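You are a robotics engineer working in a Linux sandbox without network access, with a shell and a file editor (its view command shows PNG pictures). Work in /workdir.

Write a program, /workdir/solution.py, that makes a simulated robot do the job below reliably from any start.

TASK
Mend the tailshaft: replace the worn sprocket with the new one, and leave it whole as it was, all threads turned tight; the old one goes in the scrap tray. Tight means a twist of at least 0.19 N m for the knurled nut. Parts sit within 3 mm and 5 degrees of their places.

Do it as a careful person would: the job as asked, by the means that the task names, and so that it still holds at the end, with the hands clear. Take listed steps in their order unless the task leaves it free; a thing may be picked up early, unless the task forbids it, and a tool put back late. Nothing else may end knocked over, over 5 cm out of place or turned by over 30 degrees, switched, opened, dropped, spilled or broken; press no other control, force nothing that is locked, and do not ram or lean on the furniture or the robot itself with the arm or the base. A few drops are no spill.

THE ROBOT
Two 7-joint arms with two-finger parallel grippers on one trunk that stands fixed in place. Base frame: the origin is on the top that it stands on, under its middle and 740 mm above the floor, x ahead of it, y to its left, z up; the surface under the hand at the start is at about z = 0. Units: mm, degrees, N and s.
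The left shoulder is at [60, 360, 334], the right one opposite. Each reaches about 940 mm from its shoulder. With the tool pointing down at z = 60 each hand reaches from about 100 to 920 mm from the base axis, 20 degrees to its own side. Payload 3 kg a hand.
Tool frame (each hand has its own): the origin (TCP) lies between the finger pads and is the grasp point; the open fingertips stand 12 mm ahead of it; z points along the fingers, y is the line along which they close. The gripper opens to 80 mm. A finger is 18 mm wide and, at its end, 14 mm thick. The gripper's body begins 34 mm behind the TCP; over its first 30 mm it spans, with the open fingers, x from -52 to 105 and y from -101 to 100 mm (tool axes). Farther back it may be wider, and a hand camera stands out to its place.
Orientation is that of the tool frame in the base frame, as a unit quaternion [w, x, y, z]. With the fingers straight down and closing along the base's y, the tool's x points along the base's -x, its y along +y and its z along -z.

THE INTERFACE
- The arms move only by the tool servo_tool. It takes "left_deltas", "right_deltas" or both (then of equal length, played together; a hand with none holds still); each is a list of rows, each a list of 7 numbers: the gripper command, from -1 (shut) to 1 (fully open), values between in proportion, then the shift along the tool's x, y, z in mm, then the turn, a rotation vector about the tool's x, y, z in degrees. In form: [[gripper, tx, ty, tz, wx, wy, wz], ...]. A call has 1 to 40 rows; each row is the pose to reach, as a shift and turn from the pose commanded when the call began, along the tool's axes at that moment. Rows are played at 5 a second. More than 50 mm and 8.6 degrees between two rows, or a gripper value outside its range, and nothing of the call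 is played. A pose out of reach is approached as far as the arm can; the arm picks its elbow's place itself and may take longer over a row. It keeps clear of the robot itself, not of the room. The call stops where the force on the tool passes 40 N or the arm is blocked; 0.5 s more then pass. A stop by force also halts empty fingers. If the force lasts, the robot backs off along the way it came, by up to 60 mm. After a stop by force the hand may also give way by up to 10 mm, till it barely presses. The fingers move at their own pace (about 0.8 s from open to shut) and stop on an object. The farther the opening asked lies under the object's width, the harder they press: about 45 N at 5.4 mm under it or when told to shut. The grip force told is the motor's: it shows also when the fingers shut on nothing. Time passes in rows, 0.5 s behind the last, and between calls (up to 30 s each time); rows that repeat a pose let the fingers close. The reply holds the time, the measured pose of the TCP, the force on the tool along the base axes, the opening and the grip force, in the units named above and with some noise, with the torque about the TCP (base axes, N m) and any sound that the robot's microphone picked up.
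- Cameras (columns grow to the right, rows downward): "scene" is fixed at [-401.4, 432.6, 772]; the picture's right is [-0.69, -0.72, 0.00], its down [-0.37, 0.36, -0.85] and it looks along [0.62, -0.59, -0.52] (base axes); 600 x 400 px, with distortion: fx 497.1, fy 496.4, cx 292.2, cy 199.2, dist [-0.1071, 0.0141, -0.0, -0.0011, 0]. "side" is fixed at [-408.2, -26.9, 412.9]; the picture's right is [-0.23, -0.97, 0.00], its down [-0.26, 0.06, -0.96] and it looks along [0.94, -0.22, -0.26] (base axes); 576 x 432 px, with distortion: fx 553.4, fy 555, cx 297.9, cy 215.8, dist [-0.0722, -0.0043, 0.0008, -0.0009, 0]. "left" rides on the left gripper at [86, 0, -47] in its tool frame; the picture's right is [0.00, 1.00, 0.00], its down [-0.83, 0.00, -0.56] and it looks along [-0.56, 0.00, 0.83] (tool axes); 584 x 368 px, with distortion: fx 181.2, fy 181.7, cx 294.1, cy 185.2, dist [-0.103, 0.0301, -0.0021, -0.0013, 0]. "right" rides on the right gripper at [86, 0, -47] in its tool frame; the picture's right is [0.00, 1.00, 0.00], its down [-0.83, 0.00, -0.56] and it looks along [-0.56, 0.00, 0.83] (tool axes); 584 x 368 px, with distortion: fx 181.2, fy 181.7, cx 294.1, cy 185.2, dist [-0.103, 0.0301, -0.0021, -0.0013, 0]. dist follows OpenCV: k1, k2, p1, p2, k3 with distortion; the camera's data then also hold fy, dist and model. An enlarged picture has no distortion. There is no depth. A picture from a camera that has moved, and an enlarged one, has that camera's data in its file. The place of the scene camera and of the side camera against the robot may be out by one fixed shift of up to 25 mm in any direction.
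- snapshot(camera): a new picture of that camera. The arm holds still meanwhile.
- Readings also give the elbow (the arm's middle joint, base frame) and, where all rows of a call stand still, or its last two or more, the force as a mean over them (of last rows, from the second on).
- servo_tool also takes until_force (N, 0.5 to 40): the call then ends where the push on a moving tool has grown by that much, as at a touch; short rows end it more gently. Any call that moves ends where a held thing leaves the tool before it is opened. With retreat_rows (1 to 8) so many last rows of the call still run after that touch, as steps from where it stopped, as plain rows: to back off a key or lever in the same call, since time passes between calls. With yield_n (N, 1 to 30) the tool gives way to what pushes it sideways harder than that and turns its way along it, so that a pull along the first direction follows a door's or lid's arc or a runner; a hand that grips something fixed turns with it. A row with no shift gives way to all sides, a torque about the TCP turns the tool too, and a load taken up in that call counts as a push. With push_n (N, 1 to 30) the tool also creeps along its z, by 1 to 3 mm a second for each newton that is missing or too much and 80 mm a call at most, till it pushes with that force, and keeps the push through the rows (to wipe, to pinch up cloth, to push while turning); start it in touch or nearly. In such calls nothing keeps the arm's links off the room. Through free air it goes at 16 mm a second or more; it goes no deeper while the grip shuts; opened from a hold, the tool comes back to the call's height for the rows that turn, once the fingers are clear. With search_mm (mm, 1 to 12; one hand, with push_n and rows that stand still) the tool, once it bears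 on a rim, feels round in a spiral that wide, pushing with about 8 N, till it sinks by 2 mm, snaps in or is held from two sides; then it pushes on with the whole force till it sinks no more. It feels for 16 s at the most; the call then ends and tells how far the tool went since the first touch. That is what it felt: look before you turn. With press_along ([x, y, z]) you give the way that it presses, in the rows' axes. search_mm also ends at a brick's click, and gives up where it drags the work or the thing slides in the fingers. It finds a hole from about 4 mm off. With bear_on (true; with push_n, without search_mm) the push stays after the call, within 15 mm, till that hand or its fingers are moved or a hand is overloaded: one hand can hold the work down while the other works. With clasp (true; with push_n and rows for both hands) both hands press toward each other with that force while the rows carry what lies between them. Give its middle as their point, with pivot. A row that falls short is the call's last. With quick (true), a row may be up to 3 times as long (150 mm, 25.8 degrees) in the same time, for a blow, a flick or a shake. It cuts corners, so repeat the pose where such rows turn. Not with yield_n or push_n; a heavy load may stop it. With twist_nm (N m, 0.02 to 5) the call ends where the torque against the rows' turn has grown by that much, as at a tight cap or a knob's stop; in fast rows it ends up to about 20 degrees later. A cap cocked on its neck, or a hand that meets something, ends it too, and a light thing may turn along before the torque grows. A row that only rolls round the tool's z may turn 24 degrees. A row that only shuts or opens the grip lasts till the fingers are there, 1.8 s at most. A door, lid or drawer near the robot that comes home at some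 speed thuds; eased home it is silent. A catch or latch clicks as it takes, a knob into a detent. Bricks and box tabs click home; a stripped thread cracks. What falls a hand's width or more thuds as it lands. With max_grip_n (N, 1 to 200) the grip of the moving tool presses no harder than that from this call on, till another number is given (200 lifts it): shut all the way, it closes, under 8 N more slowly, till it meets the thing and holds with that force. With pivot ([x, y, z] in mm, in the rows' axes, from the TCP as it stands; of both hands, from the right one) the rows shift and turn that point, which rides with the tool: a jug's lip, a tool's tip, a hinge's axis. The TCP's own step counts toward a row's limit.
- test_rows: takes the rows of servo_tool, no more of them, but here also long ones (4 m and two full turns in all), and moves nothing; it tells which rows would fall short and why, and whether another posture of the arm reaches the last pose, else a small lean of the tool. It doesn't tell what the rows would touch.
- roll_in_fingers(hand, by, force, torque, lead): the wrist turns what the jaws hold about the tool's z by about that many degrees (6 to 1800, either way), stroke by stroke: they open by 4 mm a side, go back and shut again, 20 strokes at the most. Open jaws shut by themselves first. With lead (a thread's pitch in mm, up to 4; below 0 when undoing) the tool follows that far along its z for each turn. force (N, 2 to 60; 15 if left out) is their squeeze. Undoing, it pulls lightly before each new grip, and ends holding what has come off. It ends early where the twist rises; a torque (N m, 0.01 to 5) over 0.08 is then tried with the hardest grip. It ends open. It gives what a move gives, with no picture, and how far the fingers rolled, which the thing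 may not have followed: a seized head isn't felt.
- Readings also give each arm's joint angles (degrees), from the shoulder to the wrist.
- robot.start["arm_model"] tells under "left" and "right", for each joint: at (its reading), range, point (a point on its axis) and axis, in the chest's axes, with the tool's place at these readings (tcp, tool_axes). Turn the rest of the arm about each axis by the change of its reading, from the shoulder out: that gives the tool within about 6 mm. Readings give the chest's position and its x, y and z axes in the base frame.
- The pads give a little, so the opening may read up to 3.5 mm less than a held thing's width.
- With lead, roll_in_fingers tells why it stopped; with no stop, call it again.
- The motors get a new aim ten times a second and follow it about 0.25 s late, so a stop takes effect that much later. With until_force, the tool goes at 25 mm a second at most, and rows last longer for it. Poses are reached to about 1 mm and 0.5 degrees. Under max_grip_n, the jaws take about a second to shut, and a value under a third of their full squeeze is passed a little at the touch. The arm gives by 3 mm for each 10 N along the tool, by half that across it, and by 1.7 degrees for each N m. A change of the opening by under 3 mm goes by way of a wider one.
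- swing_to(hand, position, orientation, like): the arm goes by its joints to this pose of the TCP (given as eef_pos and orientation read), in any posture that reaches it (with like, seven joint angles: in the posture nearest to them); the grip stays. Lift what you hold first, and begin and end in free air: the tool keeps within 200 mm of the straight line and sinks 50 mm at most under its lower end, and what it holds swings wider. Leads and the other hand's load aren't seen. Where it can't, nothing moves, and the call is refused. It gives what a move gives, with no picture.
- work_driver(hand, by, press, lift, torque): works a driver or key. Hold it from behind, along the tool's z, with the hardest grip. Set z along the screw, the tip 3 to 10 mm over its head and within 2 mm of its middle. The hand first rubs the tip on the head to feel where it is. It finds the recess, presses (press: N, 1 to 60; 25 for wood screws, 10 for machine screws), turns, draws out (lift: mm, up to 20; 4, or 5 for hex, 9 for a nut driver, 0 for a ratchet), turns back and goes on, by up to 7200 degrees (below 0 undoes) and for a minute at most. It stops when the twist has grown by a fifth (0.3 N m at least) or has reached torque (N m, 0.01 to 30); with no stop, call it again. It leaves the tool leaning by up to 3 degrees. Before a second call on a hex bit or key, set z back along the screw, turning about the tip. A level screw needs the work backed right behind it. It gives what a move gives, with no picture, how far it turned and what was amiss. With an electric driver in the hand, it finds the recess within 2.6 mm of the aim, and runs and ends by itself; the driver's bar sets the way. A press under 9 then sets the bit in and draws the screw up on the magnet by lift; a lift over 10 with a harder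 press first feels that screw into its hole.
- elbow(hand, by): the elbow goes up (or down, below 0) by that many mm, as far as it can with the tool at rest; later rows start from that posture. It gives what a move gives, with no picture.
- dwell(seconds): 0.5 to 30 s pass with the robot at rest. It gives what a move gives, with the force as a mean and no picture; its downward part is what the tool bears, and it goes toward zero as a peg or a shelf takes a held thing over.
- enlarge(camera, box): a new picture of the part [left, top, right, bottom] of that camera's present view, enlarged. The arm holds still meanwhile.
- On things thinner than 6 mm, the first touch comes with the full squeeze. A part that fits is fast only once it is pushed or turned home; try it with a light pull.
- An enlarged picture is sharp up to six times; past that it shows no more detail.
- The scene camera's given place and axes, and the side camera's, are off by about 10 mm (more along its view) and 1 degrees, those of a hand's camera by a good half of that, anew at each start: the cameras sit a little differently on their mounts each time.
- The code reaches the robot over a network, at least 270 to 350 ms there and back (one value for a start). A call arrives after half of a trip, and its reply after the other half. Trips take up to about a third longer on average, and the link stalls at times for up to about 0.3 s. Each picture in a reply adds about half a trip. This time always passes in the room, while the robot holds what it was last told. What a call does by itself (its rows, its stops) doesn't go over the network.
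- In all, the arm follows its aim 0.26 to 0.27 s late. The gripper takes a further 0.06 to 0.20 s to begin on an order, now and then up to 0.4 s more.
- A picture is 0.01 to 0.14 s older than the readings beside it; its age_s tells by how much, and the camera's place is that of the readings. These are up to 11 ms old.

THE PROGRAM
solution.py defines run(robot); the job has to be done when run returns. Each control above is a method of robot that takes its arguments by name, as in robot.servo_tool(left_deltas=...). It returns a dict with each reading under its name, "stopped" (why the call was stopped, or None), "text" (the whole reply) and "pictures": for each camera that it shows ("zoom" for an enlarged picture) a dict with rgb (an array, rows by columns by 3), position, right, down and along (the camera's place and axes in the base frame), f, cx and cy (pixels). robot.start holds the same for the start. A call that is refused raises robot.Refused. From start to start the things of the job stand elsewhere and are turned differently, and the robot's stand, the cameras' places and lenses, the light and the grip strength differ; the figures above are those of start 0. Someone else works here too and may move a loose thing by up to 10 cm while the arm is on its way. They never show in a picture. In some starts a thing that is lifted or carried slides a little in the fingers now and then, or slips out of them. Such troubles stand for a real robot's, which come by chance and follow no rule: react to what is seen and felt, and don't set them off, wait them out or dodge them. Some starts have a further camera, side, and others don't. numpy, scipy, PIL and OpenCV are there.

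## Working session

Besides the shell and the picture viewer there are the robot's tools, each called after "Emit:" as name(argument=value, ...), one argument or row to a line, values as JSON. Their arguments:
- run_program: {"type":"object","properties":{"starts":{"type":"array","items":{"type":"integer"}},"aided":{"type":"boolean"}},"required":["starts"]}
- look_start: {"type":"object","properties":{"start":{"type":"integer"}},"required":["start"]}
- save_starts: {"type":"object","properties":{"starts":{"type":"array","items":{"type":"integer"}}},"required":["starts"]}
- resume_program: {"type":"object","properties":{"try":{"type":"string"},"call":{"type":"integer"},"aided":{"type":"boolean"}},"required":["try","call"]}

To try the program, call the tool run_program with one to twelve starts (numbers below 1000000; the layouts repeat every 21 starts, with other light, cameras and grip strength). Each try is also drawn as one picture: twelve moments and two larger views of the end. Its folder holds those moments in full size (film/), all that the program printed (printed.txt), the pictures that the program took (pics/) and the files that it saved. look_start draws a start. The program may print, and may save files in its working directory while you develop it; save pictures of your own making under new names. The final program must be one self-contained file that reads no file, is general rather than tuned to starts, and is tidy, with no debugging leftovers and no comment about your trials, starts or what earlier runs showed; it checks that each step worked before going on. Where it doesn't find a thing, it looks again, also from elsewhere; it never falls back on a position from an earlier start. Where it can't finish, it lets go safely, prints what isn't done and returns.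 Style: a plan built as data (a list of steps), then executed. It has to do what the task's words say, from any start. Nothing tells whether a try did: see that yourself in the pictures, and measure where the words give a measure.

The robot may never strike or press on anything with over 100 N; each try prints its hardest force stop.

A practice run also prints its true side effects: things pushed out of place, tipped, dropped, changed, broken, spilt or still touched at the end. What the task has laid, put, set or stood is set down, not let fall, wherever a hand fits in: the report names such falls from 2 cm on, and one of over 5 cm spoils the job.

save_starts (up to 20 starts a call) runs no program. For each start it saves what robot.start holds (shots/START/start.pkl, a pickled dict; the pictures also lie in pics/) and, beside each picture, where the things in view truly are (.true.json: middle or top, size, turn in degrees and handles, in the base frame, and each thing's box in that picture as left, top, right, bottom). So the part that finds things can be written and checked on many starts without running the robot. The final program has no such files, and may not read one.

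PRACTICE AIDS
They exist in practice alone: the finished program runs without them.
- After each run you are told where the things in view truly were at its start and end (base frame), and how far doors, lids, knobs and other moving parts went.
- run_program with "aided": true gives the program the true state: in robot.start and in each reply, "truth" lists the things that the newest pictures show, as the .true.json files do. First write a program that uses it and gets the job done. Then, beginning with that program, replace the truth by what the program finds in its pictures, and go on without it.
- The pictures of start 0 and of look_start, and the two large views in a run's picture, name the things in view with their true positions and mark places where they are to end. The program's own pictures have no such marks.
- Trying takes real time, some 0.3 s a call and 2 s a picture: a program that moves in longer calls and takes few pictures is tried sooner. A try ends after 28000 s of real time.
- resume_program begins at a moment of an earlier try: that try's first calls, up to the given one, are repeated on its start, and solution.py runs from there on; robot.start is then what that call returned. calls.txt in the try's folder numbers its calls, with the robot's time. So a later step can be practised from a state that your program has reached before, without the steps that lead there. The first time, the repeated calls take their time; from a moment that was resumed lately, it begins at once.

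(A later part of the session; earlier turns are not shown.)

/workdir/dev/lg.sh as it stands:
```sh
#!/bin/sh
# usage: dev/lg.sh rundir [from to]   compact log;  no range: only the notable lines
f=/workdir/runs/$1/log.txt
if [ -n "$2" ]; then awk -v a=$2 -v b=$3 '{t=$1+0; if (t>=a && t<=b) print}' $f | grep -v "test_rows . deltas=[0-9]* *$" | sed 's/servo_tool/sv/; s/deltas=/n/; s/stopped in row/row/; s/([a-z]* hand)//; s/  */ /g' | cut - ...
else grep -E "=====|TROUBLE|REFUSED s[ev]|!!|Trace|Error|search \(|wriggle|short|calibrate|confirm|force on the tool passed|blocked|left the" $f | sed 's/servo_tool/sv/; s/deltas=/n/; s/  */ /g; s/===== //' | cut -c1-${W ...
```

```bash
cd /workdir; grep -nE "match|DROP|TROUBLE|pick|search|bear_out|drag|confirm|set_down|passed" runs/038_start2/log.txt | awk -F'[: ]+' '{t=$2+0; if (t>570 && t<1120) print}' | grep -v "q 0\.[01]" | cut -c1-200 | head -120
```

```text
368: 573.5 DROP spacer sleeve [189.9 -125.9 160.5 133.8 45.0]
371: 576.0 TROUBLE in approach : the spacer sleeve has left the fingers
372: 576.0 TROUBLE in slide_on : the spacer sleeve has left the fingers
376: 577.2 search ('spacer sleeve',)
385: 577.2     match spacer sleeve from [220.0 -15.0 0.0 0.0] -> [226.0 -8.7 0.0 155.4] q 0.32 true [300.0, -141.0, 8.0] yaw -21.0 tilt 0 on edge
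387: 577.2     match spacer sleeve from [60.0 250.0 0.0 0.0] -> [53.5 266.6 0.0 0.0] q 0.23 true [300.0, -141.0, 8.0] yaw -21.0 tilt 0 upright
388: 577.2 bear_out spacer sleeve [226.0 -8.7 0.0 155.4] on edge 0.32
392: 584.6     match spacer sleeve from [226.0 -8.7 0.0 155.4] -> [226.9 -3.5 0.0 154.9] q 0.26 true [300.0, -141.0, 8.0] yaw -21.0 tilt 0 on edge
393: 584.6 drag ('spacer sleeve',)
394: 584.6 bear_out spacer sleeve [226.9 -3.5 0.0 154.9] on edge 0.00
398: 586.9     match spacer sleeve from [226.9 -3.5 0.0 154.9] -> [227.1 -3.0 0.0 154.9] q 0.23 true [300.0, -141.0, 8.0] yaw -21.0 tilt 0 on edge
399: 586.9 TROUBLE in drag : there is no room to take the spacer sleeve
403: 589.3 search ('spacer sleeve',)
408: 589.3     match spacer sleeve from [225.0 -15.0 0.0 0.0] -> [228.0 -2.3 0.0 154.7] q 0.24 true [300.0, -141.0, 8.0] yaw -21.0 tilt 0 on edge
409: 589.3 bear_out spacer sleeve [228.0 -2.3 0.0 154.7] on edge 0.24
413: 592.3     match spacer sleeve from [228.0 -2.3 0.0 154.7] -> [227.1 -3.1 0.0 154.8] q 0.23 true [300.0, -141.0, 8.0] yaw -21.0 tilt 0 on edge
414: 592.3 drag ('spacer sleeve',)
415: 592.3 bear_out spacer sleeve [227.1 -3.1 0.0 154.8] on edge 0.00
419: 594.5     match spacer sleeve from [227.1 -3.1 0.0 154.8] -> [227.9 -2.4 0.0 154.2] q 0.23 true [300.0, -141.0, 8.0] yaw -21.0 tilt 0 on edge
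420: 594.5 TROUBLE in drag : there is no room to take the spacer sleeve
424: 597.0 search ('spacer sleeve',)
429: 597.0     match spacer sleeve from [225.0 -10.0 0.0 0.0] -> [227.2 -3.0 0.0 154.2] q 0.22 true [300.0, -141.0, 8.0] yaw -21.0 tilt 0 on edge
436: 600.8     match spacer sleeve from [220.0 -15.0 0.0 0.0] -> [225.0 -8.1 0.0 157.1] q 0.25 true [300.0, -141.0, 8.0] yaw -21.0 tilt 0 on edge
438: 600.8     match spacer sleeve from [300.0 -145.0 0.0 0.0] -> [299.3 -141.2 0.0 0.0] q 0.63 true [300.0, -141.0, 8.0] yaw -21.0 tilt 0 upright
439: 600.8 pick spacer sleeve left tilt 0 w 28.0 pose [299.3 -141.2 13.6 110.0 0.0] cost 16
445: 608.9     match spacer sleeve from [299.3 -141.2 0.0 0.0] -> [299.4 -141.6 0.0 0.0] q 0.58 true [300.0, -141.0, 8.0] yaw -21.0 tilt 0 upright
449: 616.8 set_down ('bench',)
457: 630.1 pick spacer sleeve left tilt 45 w 28.0 pose [497.6 -259.6 16.4 350.0 45.0] cost 24
463: 634.9     match spacer sleeve from [500.0 -260.0 0.0 40.0] -> [499.8 -261.0 0.0 40.0] q 0.72 true [501.0, -260.0, 8.0] yaw 19.0 tilt 0 upright
475: 665.8   #294 servo_tool l deltas=2 push_n=8 search_mm=4 [152.8 -131.2 94.7 145.8 44.7] w 25.4 F [0.3 -1.0 0.0] STOP stopped in row 2 (left hand): it sank and bears again, or is held from two side
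480: 672.1 pick shaft bearing left tilt 0 w 35.0 pose [420.0 -300.0 13.6 480.0 0.0] cost 5
486: 676.0     match shaft bearing from [420.0 -300.0 0.0 300.0] -> [420.7 -301.5 0.0 300.0] q 0.80 true [421.0, -301.0, 6.0] yaw -61.0 tilt 0 upright
498: 701.6   #310 servo_tool l deltas=2 push_n=8 search_mm=4 [152.2 -131.3 108.2 135.8 -0.2] w 34.0 F [-0.5 0.0 1.2] STOP stopped in row 2 (left hand): it sank and bears again, or is held from two sid
503: 707.3 pick thrust collar left tilt 0 w 26.0 pose [400.0 -220.0 13.6 165.0 0.0] cost 7
509: 711.2     match thrust collar from [400.0 -220.0 0.0 -60.0] -> [400.9 -220.0 0.0 -60.0] q 0.79 true [402.0, -220.0, 4.0] yaw -67.0 tilt 0 upright
520: 730.0   #325 servo_tool l deltas=2 push_n=8 search_mm=4 [151.5 -130.6 120.6 105.8 -0.1] w 24.2 F [-0.8 0.3 0.6] STOP stopped in row 2 (left hand): it sank and bears again, or is held from two sid
525: 735.1 pick knurled nut left tilt 0 w 35.2 pose [327.4 -190.6 13.6 195.0 0.0] cost 12
532: 740.8     match knurled nut from [327.4 -190.6 0.0 0.0] -> [327.0 -190.3 0.0 0.0] q 0.61 true [328.0, -190.0, 8.0] yaw -51.0 tilt 0 upright
539: 752.3 DROP knurled nut [228.2 -156.4 151.9 128.6 0.0]
542: 755.0 TROUBLE in approach : the knurled nut has left the fingers
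543: 755.0 TROUBLE in start_nut : the knurled nut has left the fingers
547: 756.6 search ('knurled nut',)
552: 756.6     match knurled nut from [230.0 -160.0 0.0 0.0] -> [228.5 -159.6 0.0 0.0] q 0.88 true [230.0, -158.0, 8.0] yaw -118.0 tilt 0 upright
553: 756.6 drag ('knurled nut',)
554: 756.6 bear_out knurled nut [228.5 -159.6 0.0 0.0] upright 0.00
558: 759.7     match knurled nut from [228.5 -159.6 0.0 0.0] -> [228.8 -159.5 0.0 0.0] q 0.73 true [230.0, -158.0, 8.0] yaw -118.0 tilt 0 upright
567: 777.4 search ('knurled nut',)
572: 777.4     match knurled nut from [230.0 -160.0 0.0 0.0] -> [228.0 -157.1 0.0 0.0] q 0.85 true [228.0, -157.0, 8.0] yaw -119.0 tilt 0 upright
573: 777.4 drag ('knurled nut',)
574: 777.4 bear_out knurled nut [228.0 -157.1 0.0 0.0] upright 0.00
578: 780.3     match knurled nut from [228.0 -157.1 0.0 0.0] -> [227.2 -157.3 0.0 0.0] q 0.71 true [228.0, -157.0, 8.0] yaw -119.0 tilt 0 upright
587: 797.5 search ('knurled nut',)
592: 797.5     match knurled nut from [225.0 -155.0 0.0 0.0] -> [226.9 -153.5 0.0 0.0] q 0.83 true [227.0, -153.0, 8.0] yaw -120.0 tilt 0 upright
593: 797.5 drag ('knurled nut',)
594: 797.5 bear_out knurled nut [226.9 -153.5 0.0 0.0] upright 0.00
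598: 800.3     match knurled nut from [226.9 -153.5 0.0 0.0] -> [226.2 -153.6 0.0 0.0] q 0.71 true [227.0, -153.0, 8.0] yaw -120.0 tilt 0 upright
607: 817.5 search ('knurled nut',)
612: 817.5     match knurled nut from [225.0 -155.0 0.0 0.0] -> [227.0 -151.9 0.0 0.0] q 0.79 true [227.0, -151.0, 9.0] yaw -121.0 tilt 7 upright
613: 817.5 drag ('knurled nut',)
614: 817.5 bear_out knurled nut [227.0 -151.9 0.0 0.0] upright 0.00
618: 820.3     match knurled nut from [227.0 -151.9 0.0 0.0] -> [226.6 -151.9 0.0 0.0] q 0.58 true [227.0, -151.0, 9.0] yaw -121.0 tilt 7 upright
627: 837.6 search ('knurled nut',)
632: 837.6     match knurled nut from [225.0 -155.0 0.0 0.0] -> [226.9 -152.3 0.0 0.0] q 0.79 true [226.0, -152.0, 9.0] yaw -120.0 tilt 7 upright
633: 837.6 drag ('knurled nut',)
634: 837.6 bear_out knurled nut [226.9 -152.3 0.0 0.0] upright 0.00
638: 840.5     match knurled nut from [226.9 -152.3 0.0 0.0] -> [226.5 -152.2 0.0 0.0] q 0.58 true [226.0, -152.0, 9.0] yaw -120.0 tilt 7 upright
647: 857.5 search ('knurled nut',)
652: 857.5     match knurled nut from [275.0 -80.0 0.0 0.0] -> [264.0 -84.0 0.0 0.0] q 0.20 true [226.0, -151.0, 9.0] yaw -120.0 tilt 7 upside down
654: 857.5     match knurled nut from [225.0 -155.0 0.0 0.0] -> [226.1 -151.3 0.0 0.0] q 0.79 true [226.0, -151.0, 9.0] yaw -120.0 tilt 7 upright
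655: 857.5 drag ('knurled nut',)
656: 857.5 bear_out knurled nut [226.1 -151.3 0.0 0.0] upright 0.00
660: 863.9     match knurled nut from [226.1 -151.3 0.0 0.0] -> [225.8 -151.5 0.0 0.0] q 0.57 true [226.0, -151.0, 9.0] yaw -120.0 tilt 7 upright
669: 881.1 search ('knurled nut',)
674: 881.1     match knurled nut from [225.0 -155.0 0.0 0.0] -> [223.3 -153.3 0.0 0.0] q 0.80 true [223.0, -152.0, 9.0] yaw -123.0 tilt 7 upright
675: 881.1 drag ('knurled nut',)
676: 881.1 bear_out knurled nut [223.3 -153.3 0.0 0.0] upright 0.00
680: 884.1     match knurled nut from [223.3 -153.3 0.0 0.0] -> [222.8 -153.2 0.0 0.0] q 0.58 true [223.0, -152.0, 9.0] yaw -123.0 tilt 7 upright
689: 901.4 search ('knurled nut',)
694: 901.4     match knurled nut from [225.0 -155.0 0.0 0.0] -> [221.6 -154.5 0.0 0.0] q 0.80 true [221.0, -154.0, 9.0] yaw -125.0 tilt 7 upright
695: 901.4 drag ('knurled nut',)
696: 901.4 bear_out knurled nut [221.6 -154.5 0.0 0.0] upright 0.00
700: 904.2     match knurled nut from [221.6 -154.5 0.0 0.0] -> [221.2 -154.5 0.0 0.0] q 0.57 true [221.0, -154.0, 9.0] yaw -125.0 tilt 7 upright
709: 921.9 search ('knurled nut',)
714: 921.9     match knurled nut from [225.0 -155.0 0.0 0.0] -> [220.0 -155.1 0.0 0.0] q 0.81 true [220.0, -154.0, 9.0] yaw -127.0 tilt 7 upright
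715: 921.9 drag ('knurled nut',)
716: 921.9 bear_out knurled nut [220.0 -155.1 0.0 0.0] upright 0.00
720: 924.9     match knurled nut from [220.0 -155.1 0.0 0.0] -> [219.8 -155.3 0.0 0.0] q 0.56 true [220.0, -154.0, 9.0] yaw -127.0 tilt 7 upright
729: 942.0 search ('knurled nut',)
734: 942.0     match knurled nut from [225.0 -155.0 0.0 0.0] -> [219.6 -155.6 0.0 0.0] q 0.81 true [219.0, -154.0, 9.0] yaw -131.0 tilt 7 upright
735: 942.0 drag ('knurled nut',)
736: 942.0 bear_out knurled nut [219.6 -155.6 0.0 0.0] upright 0.00
740: 944.8     match knurled nut from [219.6 -155.6 0.0 0.0] -> [219.4 -156.0 0.0 0.0] q 0.58 true [219.0, -154.0, 9.0] yaw -131.0 tilt 7 upright
749: 962.1 search ('knurled nut',)
754: 962.1     match knurled nut from [225.0 -155.0 0.0 0.0] -> [217.5 -158.6 0.0 0.0] q 0.82 true [217.0, -157.0, 9.0] yaw -133.0 tilt 7 upright
755: 962.1 drag ('knurled nut',)
756: 962.1 bear_out knurled nut [217.5 -158.6 0.0 0.0] upright 0.00
760: 964.9     match knurled nut from [217.5 -158.6 0.0 0.0] -> [217.1 -159.0 0.0 0.0] q 0.58 true [217.0, -157.0, 9.0] yaw -133.0 tilt 7 upright
769: 982.1 search ('knurled nut',)
774: 982.1     match knurled nut from [220.0 -155.0 0.0 0.0] -> [218.0 -158.9 0.0 0.0] q 0.81 true [218.0, -157.0, 9.0] yaw -136.0 tilt 7 upright
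775: 982.1 drag ('knurled nut',)
776: 982.1 bear_out knurled nut [218.0 -158.9 0.0 0.0] upright 0.00
780: 984.8     match knurled nut from [218.0 -158.9 0.0 0.0] -> [217.6 -158.9 0.0 0.0] q 0.55 true [218.0, -157.0, 9.0] yaw -136.0 tilt 7 upright
793:1004.9 search ('knurled nut',)
798:1004.9     match knurled nut from [220.0 -155.0 0.0 0.0] -> [216.9 -159.5 0.0 0.0] q 0.84 true [216.0, -158.0, 9.0] yaw -139.0 tilt 7 upright
799:1004.9 drag ('knurled nut',)
800:1004.9 bear_out knurled nut [216.9 -159.5 0.0 0.0] upright 0.00
804:1007.8     match knurled nut from [216.9 -159.5 0.0 0.0] -> [216.5 -159.4 0.0 0.0] q 0.58 true [216.0, -158.0, 9.0] yaw -139.0 tilt 7 upright
813:1025.3 search ('knurled nut',)
818:1025.3     match knurled nut from [225.0 -160.0 0.0 0.0] -> [217.1 -160.9 0.0 0.0] q 0.83 true [217.0, -160.0, 9.0] yaw -141.0 tilt 6 upright
819:1025.3 drag ('knurled nut',)
820:1025.3 bear_out knurled nut [217.1 -160.9 0.0 0.0] upright 0.00
824:1028.1     match knurled nut from [217.1 -160.9 0.0 0.0] -> [216.8 -161.2 0.0 0.0] q 0.59 true [217.0, -160.0, 9.0] yaw -141.0 tilt 6 upright
833:1045.3 search ('knurled nut',)
838:1045.3     match knurled nut from [220.0 -160.0 0.0 0.0] -> [216.9 -161.9 0.0 0.0] q 0.81 true [216.0, -161.0, 9.0] yaw -145.0 tilt 7 upright
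839:1045.3 drag ('knurled nut',)
840:1045.3 bear_out knurled nut [216.9 -161.9 0.0 0.0] upright 0.00
844:1048.2     match knurled nut from [216.9 -161.9 0.0 0.0] -> [216.3 -162.2 0.0 0.0] q 0.55 true [216.0, -161.0, 9.0] yaw -145.0 tilt 7 upright
853:1065.6 search ('knurled nut',)
858:1065.6     match knurled nut from [220.0 -160.0 0.0 0.0] -> [217.0 -162.4 0.0 0.0] q 0.82 true [216.0, -161.0, 9.0] yaw -149.0 tilt 7 upright
859:1065.6 drag ('knurled nut',)
```

```bash
cd /workdir; grep -nE "match|DROP|TROUBLE|pick|search|bear_out|drag|confirm|set_down|passed" runs/038_start9/log.txt | awk -F'[: ]+' '{t=$2+0; if (t>500 && t<860) print}' | grep -v "q 0\.[01]" | cut -c1-200 | head -50; cat dev/t11.py
```

```text
344: 502.1 pick new sprocket right tilt 45 w 70.0 pose [397.7 281.0 21.3 -24.0 45.0] cost 9
351: 507.2     match new sprocket from [400.0 280.0 0.0 -114.0] -> [399.6 281.9 0.0 -113.2] q 0.65 true [399.0, 280.0, 14.0] yaw 156.0 tilt 0 upright
363: 538.0   #226 servo_tool r deltas=2 push_n=8 search_mm=4 [133.1 12.4 59.7 -134.2 44.9] w 69.2 F [-0.3 0.6 0.2] STOP stopped in row 2 (right hand): it sank and bears again, or is held from two side
368: 545.9 pick guide disc right tilt 0 w 56.0 pose [228.0 214.7 13.6 266.7 0.0] cost 13
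374: 550.6     match guide disc from [228.0 214.7 0.0 -3.3] -> [229.7 220.4 0.0 6.7] q 0.25 true [228.0, 212.0, 15.0] yaw -3.0 tilt 20 upright
375: 550.6 search ('guide disc',)
380: 550.6     match guide disc from [230.0 225.0 0.0 0.0] -> [229.3 220.2 0.0 7.5] q 0.26 true [228.0, 212.0, 15.0] yaw -3.0 tilt 20 upright
383: 550.6 bear_out guide disc [229.3 220.2 0.0 7.5] upright 0.26
387: 559.1     match guide disc from [229.3 220.2 0.0 7.5] -> [229.9 214.9 0.0 -0.4] q 0.46 true [228.0, 212.0, 15.0] yaw -3.0 tilt 20 upright
388: 559.1 pick guide disc right tilt 0 w 56.0 pose [229.9 214.9 13.6 269.6 0.0] cost 11
394: 564.7     match guide disc from [229.9 214.9 0.0 -0.4] -> [230.3 221.0 0.0 10.6] q 0.23 true [228.0, 212.0, 15.0] yaw -3.0 tilt 20 upright
395: 564.7 search ('guide disc',)
400: 564.7     match guide disc from [230.0 225.0 0.0 0.0] -> [230.3 221.1 0.0 8.9] q 0.23 true [228.0, 212.0, 15.0] yaw -3.0 tilt 20 upright
403: 564.7 bear_out guide disc [230.3 221.1 0.0 8.9] upright 0.23
407: 573.2     match guide disc from [230.3 221.1 0.0 8.9] -> [229.7 214.6 0.0 1.0] q 0.45 true [228.0, 212.0, 15.0] yaw -3.0 tilt 20 upright
408: 573.2 pick guide disc right tilt 0 w 56.0 pose [229.7 214.6 13.6 266.0 0.0] cost 11
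414: 578.8     match guide disc from [229.7 214.6 0.0 1.0] -> [229.6 220.1 0.0 8.1] q 0.25 true [228.0, 212.0, 15.0] yaw -3.0 tilt 20 upright
415: 578.8 search ('guide disc',)
420: 578.8     match guide disc from [230.0 225.0 0.0 0.0] -> [230.4 220.4 0.0 9.6] q 0.25 true [228.0, 212.0, 15.0] yaw -3.0 tilt 20 upright
423: 578.8 bear_out guide disc [230.4 220.4 0.0 9.6] upright 0.25
427: 586.9     match guide disc from [230.4 220.4 0.0 9.6] -> [228.9 215.6 0.0 -2.7] q 0.42 true [228.0, 212.0, 15.0] yaw -3.0 tilt 20 upright
428: 586.9 pick guide disc right tilt 45 w 56.0 pose [228.8 213.1 16.4 87.3 45.0] cost 47
435: 596.1     match guide disc from [228.9 215.6 0.0 -2.7] -> [226.5 213.4 0.0 -4.8] q 0.44 true [228.0, 212.0, 15.0] yaw -3.0 tilt 20 upright
436: 596.1 pick guide disc right tilt 0 w 56.0 pose [226.5 213.4 13.6 310.2 0.0] cost 21
443: 604.9     match guide disc from [226.5 213.4 0.0 -4.8] -> [226.1 216.3 0.0 -9.4] q 0.26 true [228.0, 212.0, 15.0] yaw -3.0 tilt 20 upright
444: 604.9 search ('guide disc',)
449: 604.9     match guide disc from [225.0 220.0 0.0 0.0] -> [227.3 219.8 0.0 5.5] q 0.24 true [228.0, 212.0, 15.0] yaw -3.0 tilt 20 upright
450: 604.9 bear_out guide disc [227.3 219.8 0.0 5.5] upright 0.24
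454: 612.2     match guide disc from [227.3 219.8 0.0 5.5] -> [228.7 215.9 0.0 0.1] q 0.41 true [228.0, 212.0, 15.0] yaw -3.0 tilt 20 upright
455: 612.2 pick guide disc right tilt 0 w 56.0 pose [228.7 215.9 13.6 265.1 0.0] cost 11
461: 617.9     match guide disc from [228.7 215.9 0.0 0.1] -> [229.3 219.9 0.0 8.9] q 0.26 true [228.0, 212.0, 15.0] yaw -3.0 tilt 20 upright
462: 617.9 search ('guide disc',)
467: 617.9     match guide disc from [230.0 225.0 0.0 0.0] -> [229.3 220.0 0.0 6.7] q 0.25 true [228.0, 212.0, 15.0] yaw -3.0 tilt 20 upright
470: 617.9 bear_out guide disc [229.3 220.0 0.0 6.7] upright 0.25
474: 625.9     match guide disc from [229.3 220.0 0.0 6.7] -> [228.8 215.8 0.0 -0.3] q 0.42 true [228.0, 212.0, 15.0] yaw -3.0 tilt 20 upright
475: 625.9 pick guide disc right tilt 0 w 56.0 pose [228.8 215.8 13.6 264.7 0.0] cost 11
481: 631.5     match guide disc from [228.8 215.8 0.0 -0.3] -> [229.5 220.0 0.0 6.7] q 0.25 true [228.0, 212.0, 15.0] yaw -3.0 tilt 20 upright
482: 631.5 search ('guide disc',)
487: 631.5     match guide disc from [230.0 225.0 0.0 0.0] -> [229.3 219.8 0.0 7.2] q 0.26 true [228.0, 212.0, 15.0] yaw -3.0 tilt 20 upright
490: 631.5 bear_out guide disc [229.3 219.8 0.0 7.2] upright 0.26
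494: 639.4     match guide disc from [229.3 219.8 0.0 7.2] -> [228.8 215.8 0.0 -1.8] q 0.42 true [228.0, 212.0, 15.0] yaw -3.0 tilt 20 upright
495: 639.4 pick guide disc right tilt 45 w 56.0 pose [228.7 213.3 16.4 88.2 45.0] cost 46
502: 648.2     match guide disc from [228.8 215.8 0.0 -1.8] -> [226.2 213.1 0.0 -4.6] q 0.45 true [228.0, 212.0, 15.0] yaw -3.0 tilt 20 upright
503: 648.2 pick guide disc right tilt 0 w 56.0 pose [226.2 213.1 13.6 315.4 0.0] cost 21
510: 657.0     match guide disc from [226.2 213.1 0.0 -4.6] -> [225.8 217.4 0.0 -9.9] q 0.30 true [228.0, 212.0, 15.0] yaw -3.0 tilt 20 upright
511: 657.0 search ('guide disc',)
516: 657.0     match guide disc from [225.0 220.0 0.0 0.0] -> [226.7 215.9 0.0 -0.7] q 0.24 true [228.0, 212.0, 15.0] yaw -3.0 tilt 20 upright
517: 657.0 bear_out guide disc [226.7 215.9 0.0 -0.7] upright 0.24
521: 663.8     match guide disc from [226.7 215.9 0.0 -0.7] -> [226.7 213.1 0.0 -6.3] q 0.43 true [228.0, 212.0, 15.0] yaw -3.0 tilt 20 upright
522: 663.8 pick guide disc right tilt 0 w 56.0 pose [226.7 213.1 13.6 313.7 0.0] cost 11
# offline: replay of logged pictures through the Worker's own methods
import sys; A=sys.argv[1:]; sys.argv=sys.argv[:1]
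exec(open('/workdir/dev/pv.py').read())
from scipy.spatial.transform import Rotation as Rot
def worker(L,e):
    st={'pictures':L['start']}
    for h in HANDS:
        q=np.array(L['start_joints'][h]); p,R=tool_place(*link_frames(h,q)); x,y,z,w=Rot.from_matrix(R).as_quat()
        st.update({h+'_joint angles':q,h+'_eef_pos':p,h+'_orientation':[w,x,y,z],h+'_gripper_width':80})
    r=type('R',(),dict(start=st,Refused=KeyError))(); m=Mender(r); m.mounts=L['mounts']; m.room.leaflet=L['leaflet']; m.room.add_view(L['low']); m.room.places=dict(L['places'])
    at(m,e); return m
def at(m,e):
    rep=m.arms.reply=dict(m.arms.reply); h=e['hand']; x,y,z,w=Rot.from_matrix(e['tool'][1]).as_quat()
    rep.update({h+'_eef_pos':e['tool'][0],h+'_orientation':[w,x,y,z],h+'_gripper_width':e['width'],**{k+'_joint angles':v for k,v in e['joints'].items()}})
if __name__=='__main__' and A and A[0]=='mask':
    L=load(A[1]); T=[]; name=globals()[A[2]]
    for i in map(int,A[3:]):
        e=L['pics'][i]; m=worker(L,e); v=m.view_of(e['hand'],e['pic']); im=tile(e,i,584,False)
        im[~v.colours['any'][1:-1,1:-1]]//=2; im[v.colours['thing'][1:-1,1:-1]&~cv2.erode(v.colours['thing'][1:-1,1:-1].astype('u1'),np.ones((3,3))).astype(bool)]=(255,0,255)
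        for p,s in sightings([v],name,m.room.vacant(name),CELL):
            u=tuple(v.pixels(p[None,:3])[0].round().astype(int).tolist()); cv2.circle(im,u,9,(0,255,0)); cv2.putText(im,f'{s:.2f}',(u[0]+9,u[1]),0,.45,(0,255,255))
        T.append(im)
    montage(T,2)
```

```bash
cd /workdir; W=230 dev/lg.sh 038_start2 759 778; grep -n "passed\|40 N\|too large\|overload" runs/038_start2/log.txt | cut -c1-260; grep -nE "match|DROP|TROUBLE|pick|drag|confirm|set_down|passed" runs/038_start2/log.txt | awk -F'[: ]+' '{t=$2+0; if (t>1650 && t<1860) print}' | grep -v "q 0\.[01]" | cut -c1-200 | tail -22
```

```text
 759.7 #343 swing_to l [227.8 -159.9 109.3 149.9 28.2] w 50.6 F [0.8 0.2 -0.3] q [62, 30, 6, 109, 15, 64, 28] 
 759.7 #344 enlarge l pic 49 
 759.7 match knurled nut from [228.5 -159.6 0.0 0.0] -> [228.8 -159.5 0.0 0.0] q 0.73 true [230.0, -158.0, 8.0] yaw -118.0 tilt 0 upright
 763.1 #345 sv l n1 [228.1 -159.8 110.1 149.8 27.9] w 0.0 F [0.0 0.0 0.2] 
 763.1 approach left [234.4 -153.9 30.2 210.0 30.0] rise 40 cost 34
 764.9 #346 swing_to l [234.3 -153.3 69.9 -149.9 29.9] w 0.0 F [-0.5 -0.1 0.2] q [55, 27, 11, 126, 48, 34, 53] 
 768.9 #348 sv l n13 until_force=2 [234.7 -154.4 30.1 -149.9 30.0] w 0.0 F [0.4 -0.1 -0.1] STOP row 12 : touch 
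 772.9 #349 sv l n16 push_n=4 [268.7 -120.1 15.2 -150.0 30.1] w 0.0 F [-3.2 -4.5 6.7] 
 775.9 #350 sv l n6 until_force=10 [270.3 -118.7 68.6 -149.9 30.0] w 0.0 F [0.5 -0.2 -0.2] 
 777.4 #351 sv l n1 [270.3 -118.7 68.4 -149.9 30.0] w 50.2 F [-0.4 -0.4 -0.2] 
 777.4 search ('knurled nut',)
 777.4 #352 snapshot l pic 50 
 777.4 sightings scrap tray 1 views ['[260.0 -272.0 0.0 120.1] 0.85', '[290.0 -371.0 0.0 32.0] 0.68', '[189.5 -317.0 0.0 126.6] 0.54'] true [260.0, -276.0, 15.0] yaw -61.0 tilt 0
 777.4 sightings strays knurled nut ['[230.0 -160.0]', '[220.0 -15.0]'] true [228.0, -157.0, 8.0] yaw -119.0 tilt 0
 777.4 #353 enlarge l pic 51 
 777.4 match knurled nut from [230.0 -160.0 0.0 0.0] -> [228.0 -157.1 0.0 0.0] q 0.85 true [228.0, -157.0, 8.0] yaw -119.0 tilt 0 upright
 777.4 drag ('knurled nut',)
 777.4 bear_out knurled nut [228.0 -157.1 0.0 0.0] upright 0.00
 777.4 approach left [228.0 -157.1 110.0 210.0 28.0] rise 0 cost 3
990:1199.5   #583 servo_tool l deltas=16 push_n=4 [231.9 -153.2 29.5 -160.1 29.9] w 0.1 F [1.5 0.5 3.8] STOP stopped in row 6 (left hand): the force on the tool passed its limit at 40 N (the readings are from after the stop); the commanded pose is now the meas
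1010:1217.0   #594 servo_tool l deltas=16 push_n=4 [230.9 -156.0 30.1 -170.1 30.2] w 0.1 F [1.3 0.2 3.0] STOP stopped in row 5 (left hand): the force on the tool passed its limit at 40 N (the readings are from after the stop); the commanded pose is now the mea
1446:1650.9     match knurled nut from [220.0 -160.0 0.0 0.0] -> [217.5 -162.1 0.0 0.0] q 0.81 true [217.0, -161.0, 9.0] yaw -158.0 tilt 6 upright
1447:1650.9 drag ('knurled nut',)
1452:1653.7     match knurled nut from [217.5 -162.1 0.0 0.0] -> [217.0 -162.1 0.0 0.0] q 0.58 true [217.0, -161.0, 9.0] yaw -158.0 tilt 6 upright
1466:1671.0     match knurled nut from [220.0 -160.0 0.0 0.0] -> [217.0 -162.1 0.0 0.0] q 0.84 true [217.0, -162.0, 8.0] yaw -157.0 tilt 0 upright
1467:1671.0 drag ('knurled nut',)
1472:1673.9     match knurled nut from [217.0 -162.1 0.0 0.0] -> [216.2 -162.8 0.0 0.0] q 0.53 true [217.0, -162.0, 8.0] yaw -157.0 tilt 0 upright
1486:1691.5     match knurled nut from [225.0 -160.0 0.0 0.0] -> [218.0 -161.0 0.0 0.0] q 0.86 true [218.0, -161.0, 8.0] yaw -156.0 tilt 0 upright
1487:1691.5 drag ('knurled nut',)
1492:1694.4     match knurled nut from [218.0 -161.0 0.0 0.0] -> [217.1 -161.9 0.0 0.0] q 0.54 true [218.0, -161.0, 8.0] yaw -156.0 tilt 0 upright
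1506:1711.8     match knurled nut from [225.0 -160.0 0.0 0.0] -> [219.1 -160.4 0.0 0.0] q 0.82 true [219.0, -159.0, 9.0] yaw -157.0 tilt 6 upright
1507:1711.8 drag ('knurled nut',)
1512:1714.8     match knurled nut from [219.1 -160.4 0.0 0.0] -> [218.6 -160.4 0.0 0.0] q 0.57 true [219.0, -159.0, 9.0] yaw -157.0 tilt 6 upright
1530:1735.1     match knurled nut from [225.0 -160.0 0.0 0.0] -> [219.0 -161.1 0.0 0.0] q 0.83 true [219.0, -160.0, 9.0] yaw -156.0 tilt 6 upright
1531:1735.1 drag ('knurled nut',)
1536:1738.0     match knurled nut from [219.0 -161.1 0.0 0.0] -> [218.5 -161.5 0.0 0.0] q 0.56 true [219.0, -160.0, 9.0] yaw -156.0 tilt 6 upright
1550:1755.5     match knurled nut from [265.0 -135.0 0.0 0.0] -> [263.7 -135.3 0.0 0.0] q 0.69 true [265.0, -135.0, 8.0] yaw -160.0 tilt 0 upright
1551:1755.5 pick knurled nut left tilt 0 w 35.2 pose [263.7 -135.3 13.6 220.0 0.0] cost 15
1557:1761.2     match knurled nut from [263.7 -135.3 0.0 0.0] -> [263.1 -135.5 0.0 0.0] q 0.67 true [265.0, -135.0, 8.0] yaw -160.0 tilt 0 upright
```

```bash
cd /workdir; ls data/k | tr '\n' ' '; timeout 560 python3 dev/t14.py odd 0.5 data/k/036_start*.pkl 2>&1 | cut -c1-150 | awk '{print}' | tail -70
```

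```text
027_start23.pkl 027_start25.pkl 027_start27.pkl 027_start31.pkl 027_start32.pkl 027_start34.pkl 027_start35.pkl 027_start36.pkl 027_start37.pkl 027_start38.pkl 027_start39.pkl 027_start40.pkl 028_start36.pkl 028_start41.pkl 028_start43.pkl 028_start47.pkl 028_start49.pkl 028_start60.pkl 029_start44.pkl 029_start45.pkl 029_start50.pkl 029_start51.pkl 029_start54.pkl 029_start56.pkl 030_start46.pkl 030_start62.pkl 035_start105.pkl 035_start106.pkl 035_start34.pkl 036_start0.pkl 036_start1.pkl 036_start11.pkl 036_start12.pkl 036_start13.pkl 036_start14.pkl 036_start16.pkl 036_start19.pkl 036_start2.pkl 036_start5.pkl 036_start7.pkl 036_start9.pkl 038_start0.pkl 038_start1.pkl 038_start2.pkl 038_start5.pkl 038_start7.pkl 038_start9.pkl 036_start0 31 spacer sleeve on edge q 0.32 d 0.4 yaw 35 z 0 (' sleeve', 90, 126.0) [125. -95.] dist 341
036_start0 36 spacer sleeve on edge q 0.40 d 1.2 yaw 36 z 0 (' sleeve', 90, 126.0) [124. -94.] dist 197
036_start0 68 guide disc leaning q 0.24 d 2.0 yaw 90 z 0 ('de disc', 113, -24.0) [ 237. -155.] dist 256
036_start0 73 guide disc upright q 0.23 d 2.1 yaw -23 z 0 ('de disc', 113, -24.0) [ 236. -155.] dist 315
036_start0 79 guide disc upright q 0.26 d 0.9 yaw -26 z 0 ('de disc', 113, -24.0) [ 238. -153.] dist 387
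036_start0 81 guide disc upright q 0.25 d 0.9 yaw -26 z 0 ('de disc', 113, -24.0) [ 238. -153.] dist 387
036_start0 84 guide disc on edge q 0.16 d 18.4 yaw 166 z 0 ('de disc', 113, -24.0) [ 248. -167.] dist 197
036_start0 86 guide disc on edge q 0.31 d 2.6 yaw 67 z 0 ('de disc', 113, -24.0) [ 237. -150.] dist 386
036_start0 92 guide disc leaning q 0.39 d 5.3 yaw 90 z 0 ('de disc', 113, -24.0) [ 238. -158.] dist 621
036_start0 120 guide disc leaning q 0.39 d 3.8 yaw 90 z 0 ('de disc', 113, -24.0) [ 239. -156.] dist 712
036_start0 120 spacer sleeve on edge q 0.32 d 3.7 yaw 35 z 0 (' sleeve', 90, 126.0) [128. -93.] dist 691
036_start0 138 spacer sleeve on edge q 0.33 d 7.2 yaw 36 z 0 (' sleeve', 90, 126.0) [120. -89.] dist 558
036_start0 163 guide disc on edge q 0.26 d 2.1 yaw 70 z 0 ('de disc', 113, -24.0) [ 239. -153.] dist 148
036_start0 166 spacer sleeve on edge q 0.31 d 0.7 yaw 36 z 0 (' sleeve', 90, 126.0) [125. -96.] dist 193
036_start0 178 guide disc upright q 0.33 d 6.0 yaw -24 z 0 ('de disc', 113, -24.0) [ 237. -159.] dist 394
036_start0 210 guide disc on edge q 0.19 d 10.1 yaw 68 z 0 ('de disc', 113, -24.0) [ 229. -159.] dist 197
036_start0 222 guide disc on edge q 0.15 d 10.3 yaw 32 z 0 ('de disc', 113, -24.0) [ 227. -152.] dist 386
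036_start0 227 guide disc on edge q 0.17 d 13.6 yaw 52 z 0 ('de disc', 113, -24.0) [ 223. -155.] dist 473
036_start0 244 guide disc on edge q 0.20 d 9.5 yaw 71 z 0 ('de disc', 113, -24.0) [ 231. -161.] dist 196
036_start0 258 guide disc on edge q 0.19 d 7.8 yaw 66 z 0 ('de disc', 113, -24.0) [ 232. -159.] dist 195
036_start0 266 spacer sleeve on edge q 0.34 d 3.6 yaw 36 z 0 (' sleeve', 90, 126.0) [128. -93.] dist 697
036_start0 281 spacer sleeve on edge q 0.36 d 2.4 yaw 36 z 0 (' sleeve', 90, 126.0) [127. -93.] dist 627
036_start0 284 spacer sleeve on edge q 0.39 d 1.1 yaw 36 z 0 (' sleeve', 90, 126.0) [124. -94.] dist 195
036_start0 287 guide disc on edge q 0.45 d 6.0 yaw 72 z 0 ('de disc', 113, -24.0) [ 235. -148.] dist 527
036_start0 294 spacer sleeve on edge q 0.32 d 3.9 yaw 35 z 0 (' sleeve', 90, 126.0) [126. -91.] dist 609
036_start0 297 guide disc on edge q 0.17 d 15.4 yaw 91 z 0 ('de disc', 113, -24.0) [ 234. -168.] dist 195
036_start0 298 guide disc on edge q 0.23 d 10.9 yaw 69 z 0 ('de disc', 113, -24.0) [ 231. -162.] dist 200
036_start0 312 guide disc on edge q 0.28 d 8.8 yaw 89 z 0 ('de disc', 113, -24.0) [ 233. -145.] dist 475
036_start0 329 guide disc on edge q 0.33 d 4.1 yaw 104 z 0 ('de disc', 113, -24.0) [ 240. -150.] dist 691
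036_start0 367 spacer sleeve on edge q 0.31 d 0.9 yaw 36 z 0 (' sleeve', 90, 126.0) [125. -96.] dist 345
036_start0 371 spacer sleeve on edge q 0.35 d 0.4 yaw 35 z 0 (' sleeve', 90, 126.0) [125. -95.] dist 415
036_start0 375 spacer sleeve on edge q 0.33 d 2.1 yaw 36 z 0 (' sleeve', 90, 126.0) [124. -97.] dist 455
036_start0 376 spacer sleeve on edge q 0.35 d 0.9 yaw 36 z 0 (' sleeve', 90, 126.0) [124. -95.] dist 196
036_start0 378 spacer sleeve on edge q 0.34 d 1.2 yaw 36 z 0 (' sleeve', 90, 126.0) [124. -95.] dist 196
036_start0 382 spacer sleeve on edge q 0.34 d 1.2 yaw 37 z 0 (' sleeve', 90, 126.0) [124. -94.] dist 198
036_start0 386 spacer sleeve on edge q 0.34 d 1.3 yaw 36 z 0 (' sleeve', 90, 126.0) [124. -94.] dist 198
036_start0 390 spacer sleeve on edge q 0.34 d 1.3 yaw 37 z 0 (' sleeve', 90, 126.0) [124. -94.] dist 198
036_start0 395 spacer sleeve on edge q 0.33 d 1.3 yaw 37 z 0 (' sleeve', 90, 126.0) [124. -94.] dist 198
036_start12 46 knurled nut on edge q 0.36 d 3.2 yaw 260 z 0 ('led nut', 90, 171.0) [ 427. -110.] dist 379
036_start12 151 knurled nut on edge q 0.33 d 3.2 yaw 264 z 0 ('led nut', 90, 171.0) [ 431. -112.] dist 695
036_start14 141 knurled nut upright q 0.78 d 5.3 yaw 0 z 8 ('led nut', 0, -62.0) [255. 239.] dist 528
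036_start16 99 guide disc upright q 0.52 d 1.4 yaw 40 z 0 ('de disc', 15, -144.0) [240. -45.] dist 161
036_start16 102 guide disc upright q 0.54 d 1.2 yaw 42 z 0 ('de disc', 15, -145.0) [241. -44.] dist 162
036_start16 126 spacer sleeve upright q 0.61 d 2.2 yaw 0 z 12 (' sleeve', 0, -60.0) [244. -89.] dist 273
036_start16 133 spacer sleeve upright q 0.56 d 1.7 yaw 0 z 12 (' sleeve', 0, -60.0) [244. -89.] dist 314
036_start7 58 shaft bearing on edge q 0.26 d 0.6 yaw 141 z 8 ('bearing', 90, 51.0) [239. 142.] dist 382
036_start7 70 shaft bearing on edge q 0.37 d 1.1 yaw 142 z 8 ('bearing', 90, 51.0) [240. 141.] dist 302
036_start7 95 shaft bearing on edge q 0.36 d 1.9 yaw 139 z 8 ('bearing', 90, 51.0) [241. 140.] dist 139
036_start7 99 shaft bearing on edge q 0.27 d 3.1 yaw 140 z 8 ('bearing', 90, 51.0) [239. 138.] dist 308
036_start7 111 shaft bearing on edge q 0.31 d 9.5 yaw 141 z 8 ('bearing', 90, 51.0) [246. 148.] dist 371
036_start7 123 shaft bearing on edge q 0.37 d 1.5 yaw 142 z 8 ('bearing', 90, 51.0) [240. 141.] dist 302
036_start7 129 shaft bearing on edge q 0.43 d 2.9 yaw 142 z 8 ('bearing', 90, 51.0) [238. 138.] dist 369
036_start9 37 knurled nut upside down q 0.54 d 4.7 yaw 0 z 8 ('led nut', 180, 108.0) [153.  55.] dist 545
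036_start9 87 knurled nut upside down q 0.27 d 2.3 yaw 0 z 8 ('led nut', 180, 108.0) [153.  50.] dist 585
odd 54 [0.15, 0.2, 0.33, 0.5, 0.78] time 1.2 4.4
```

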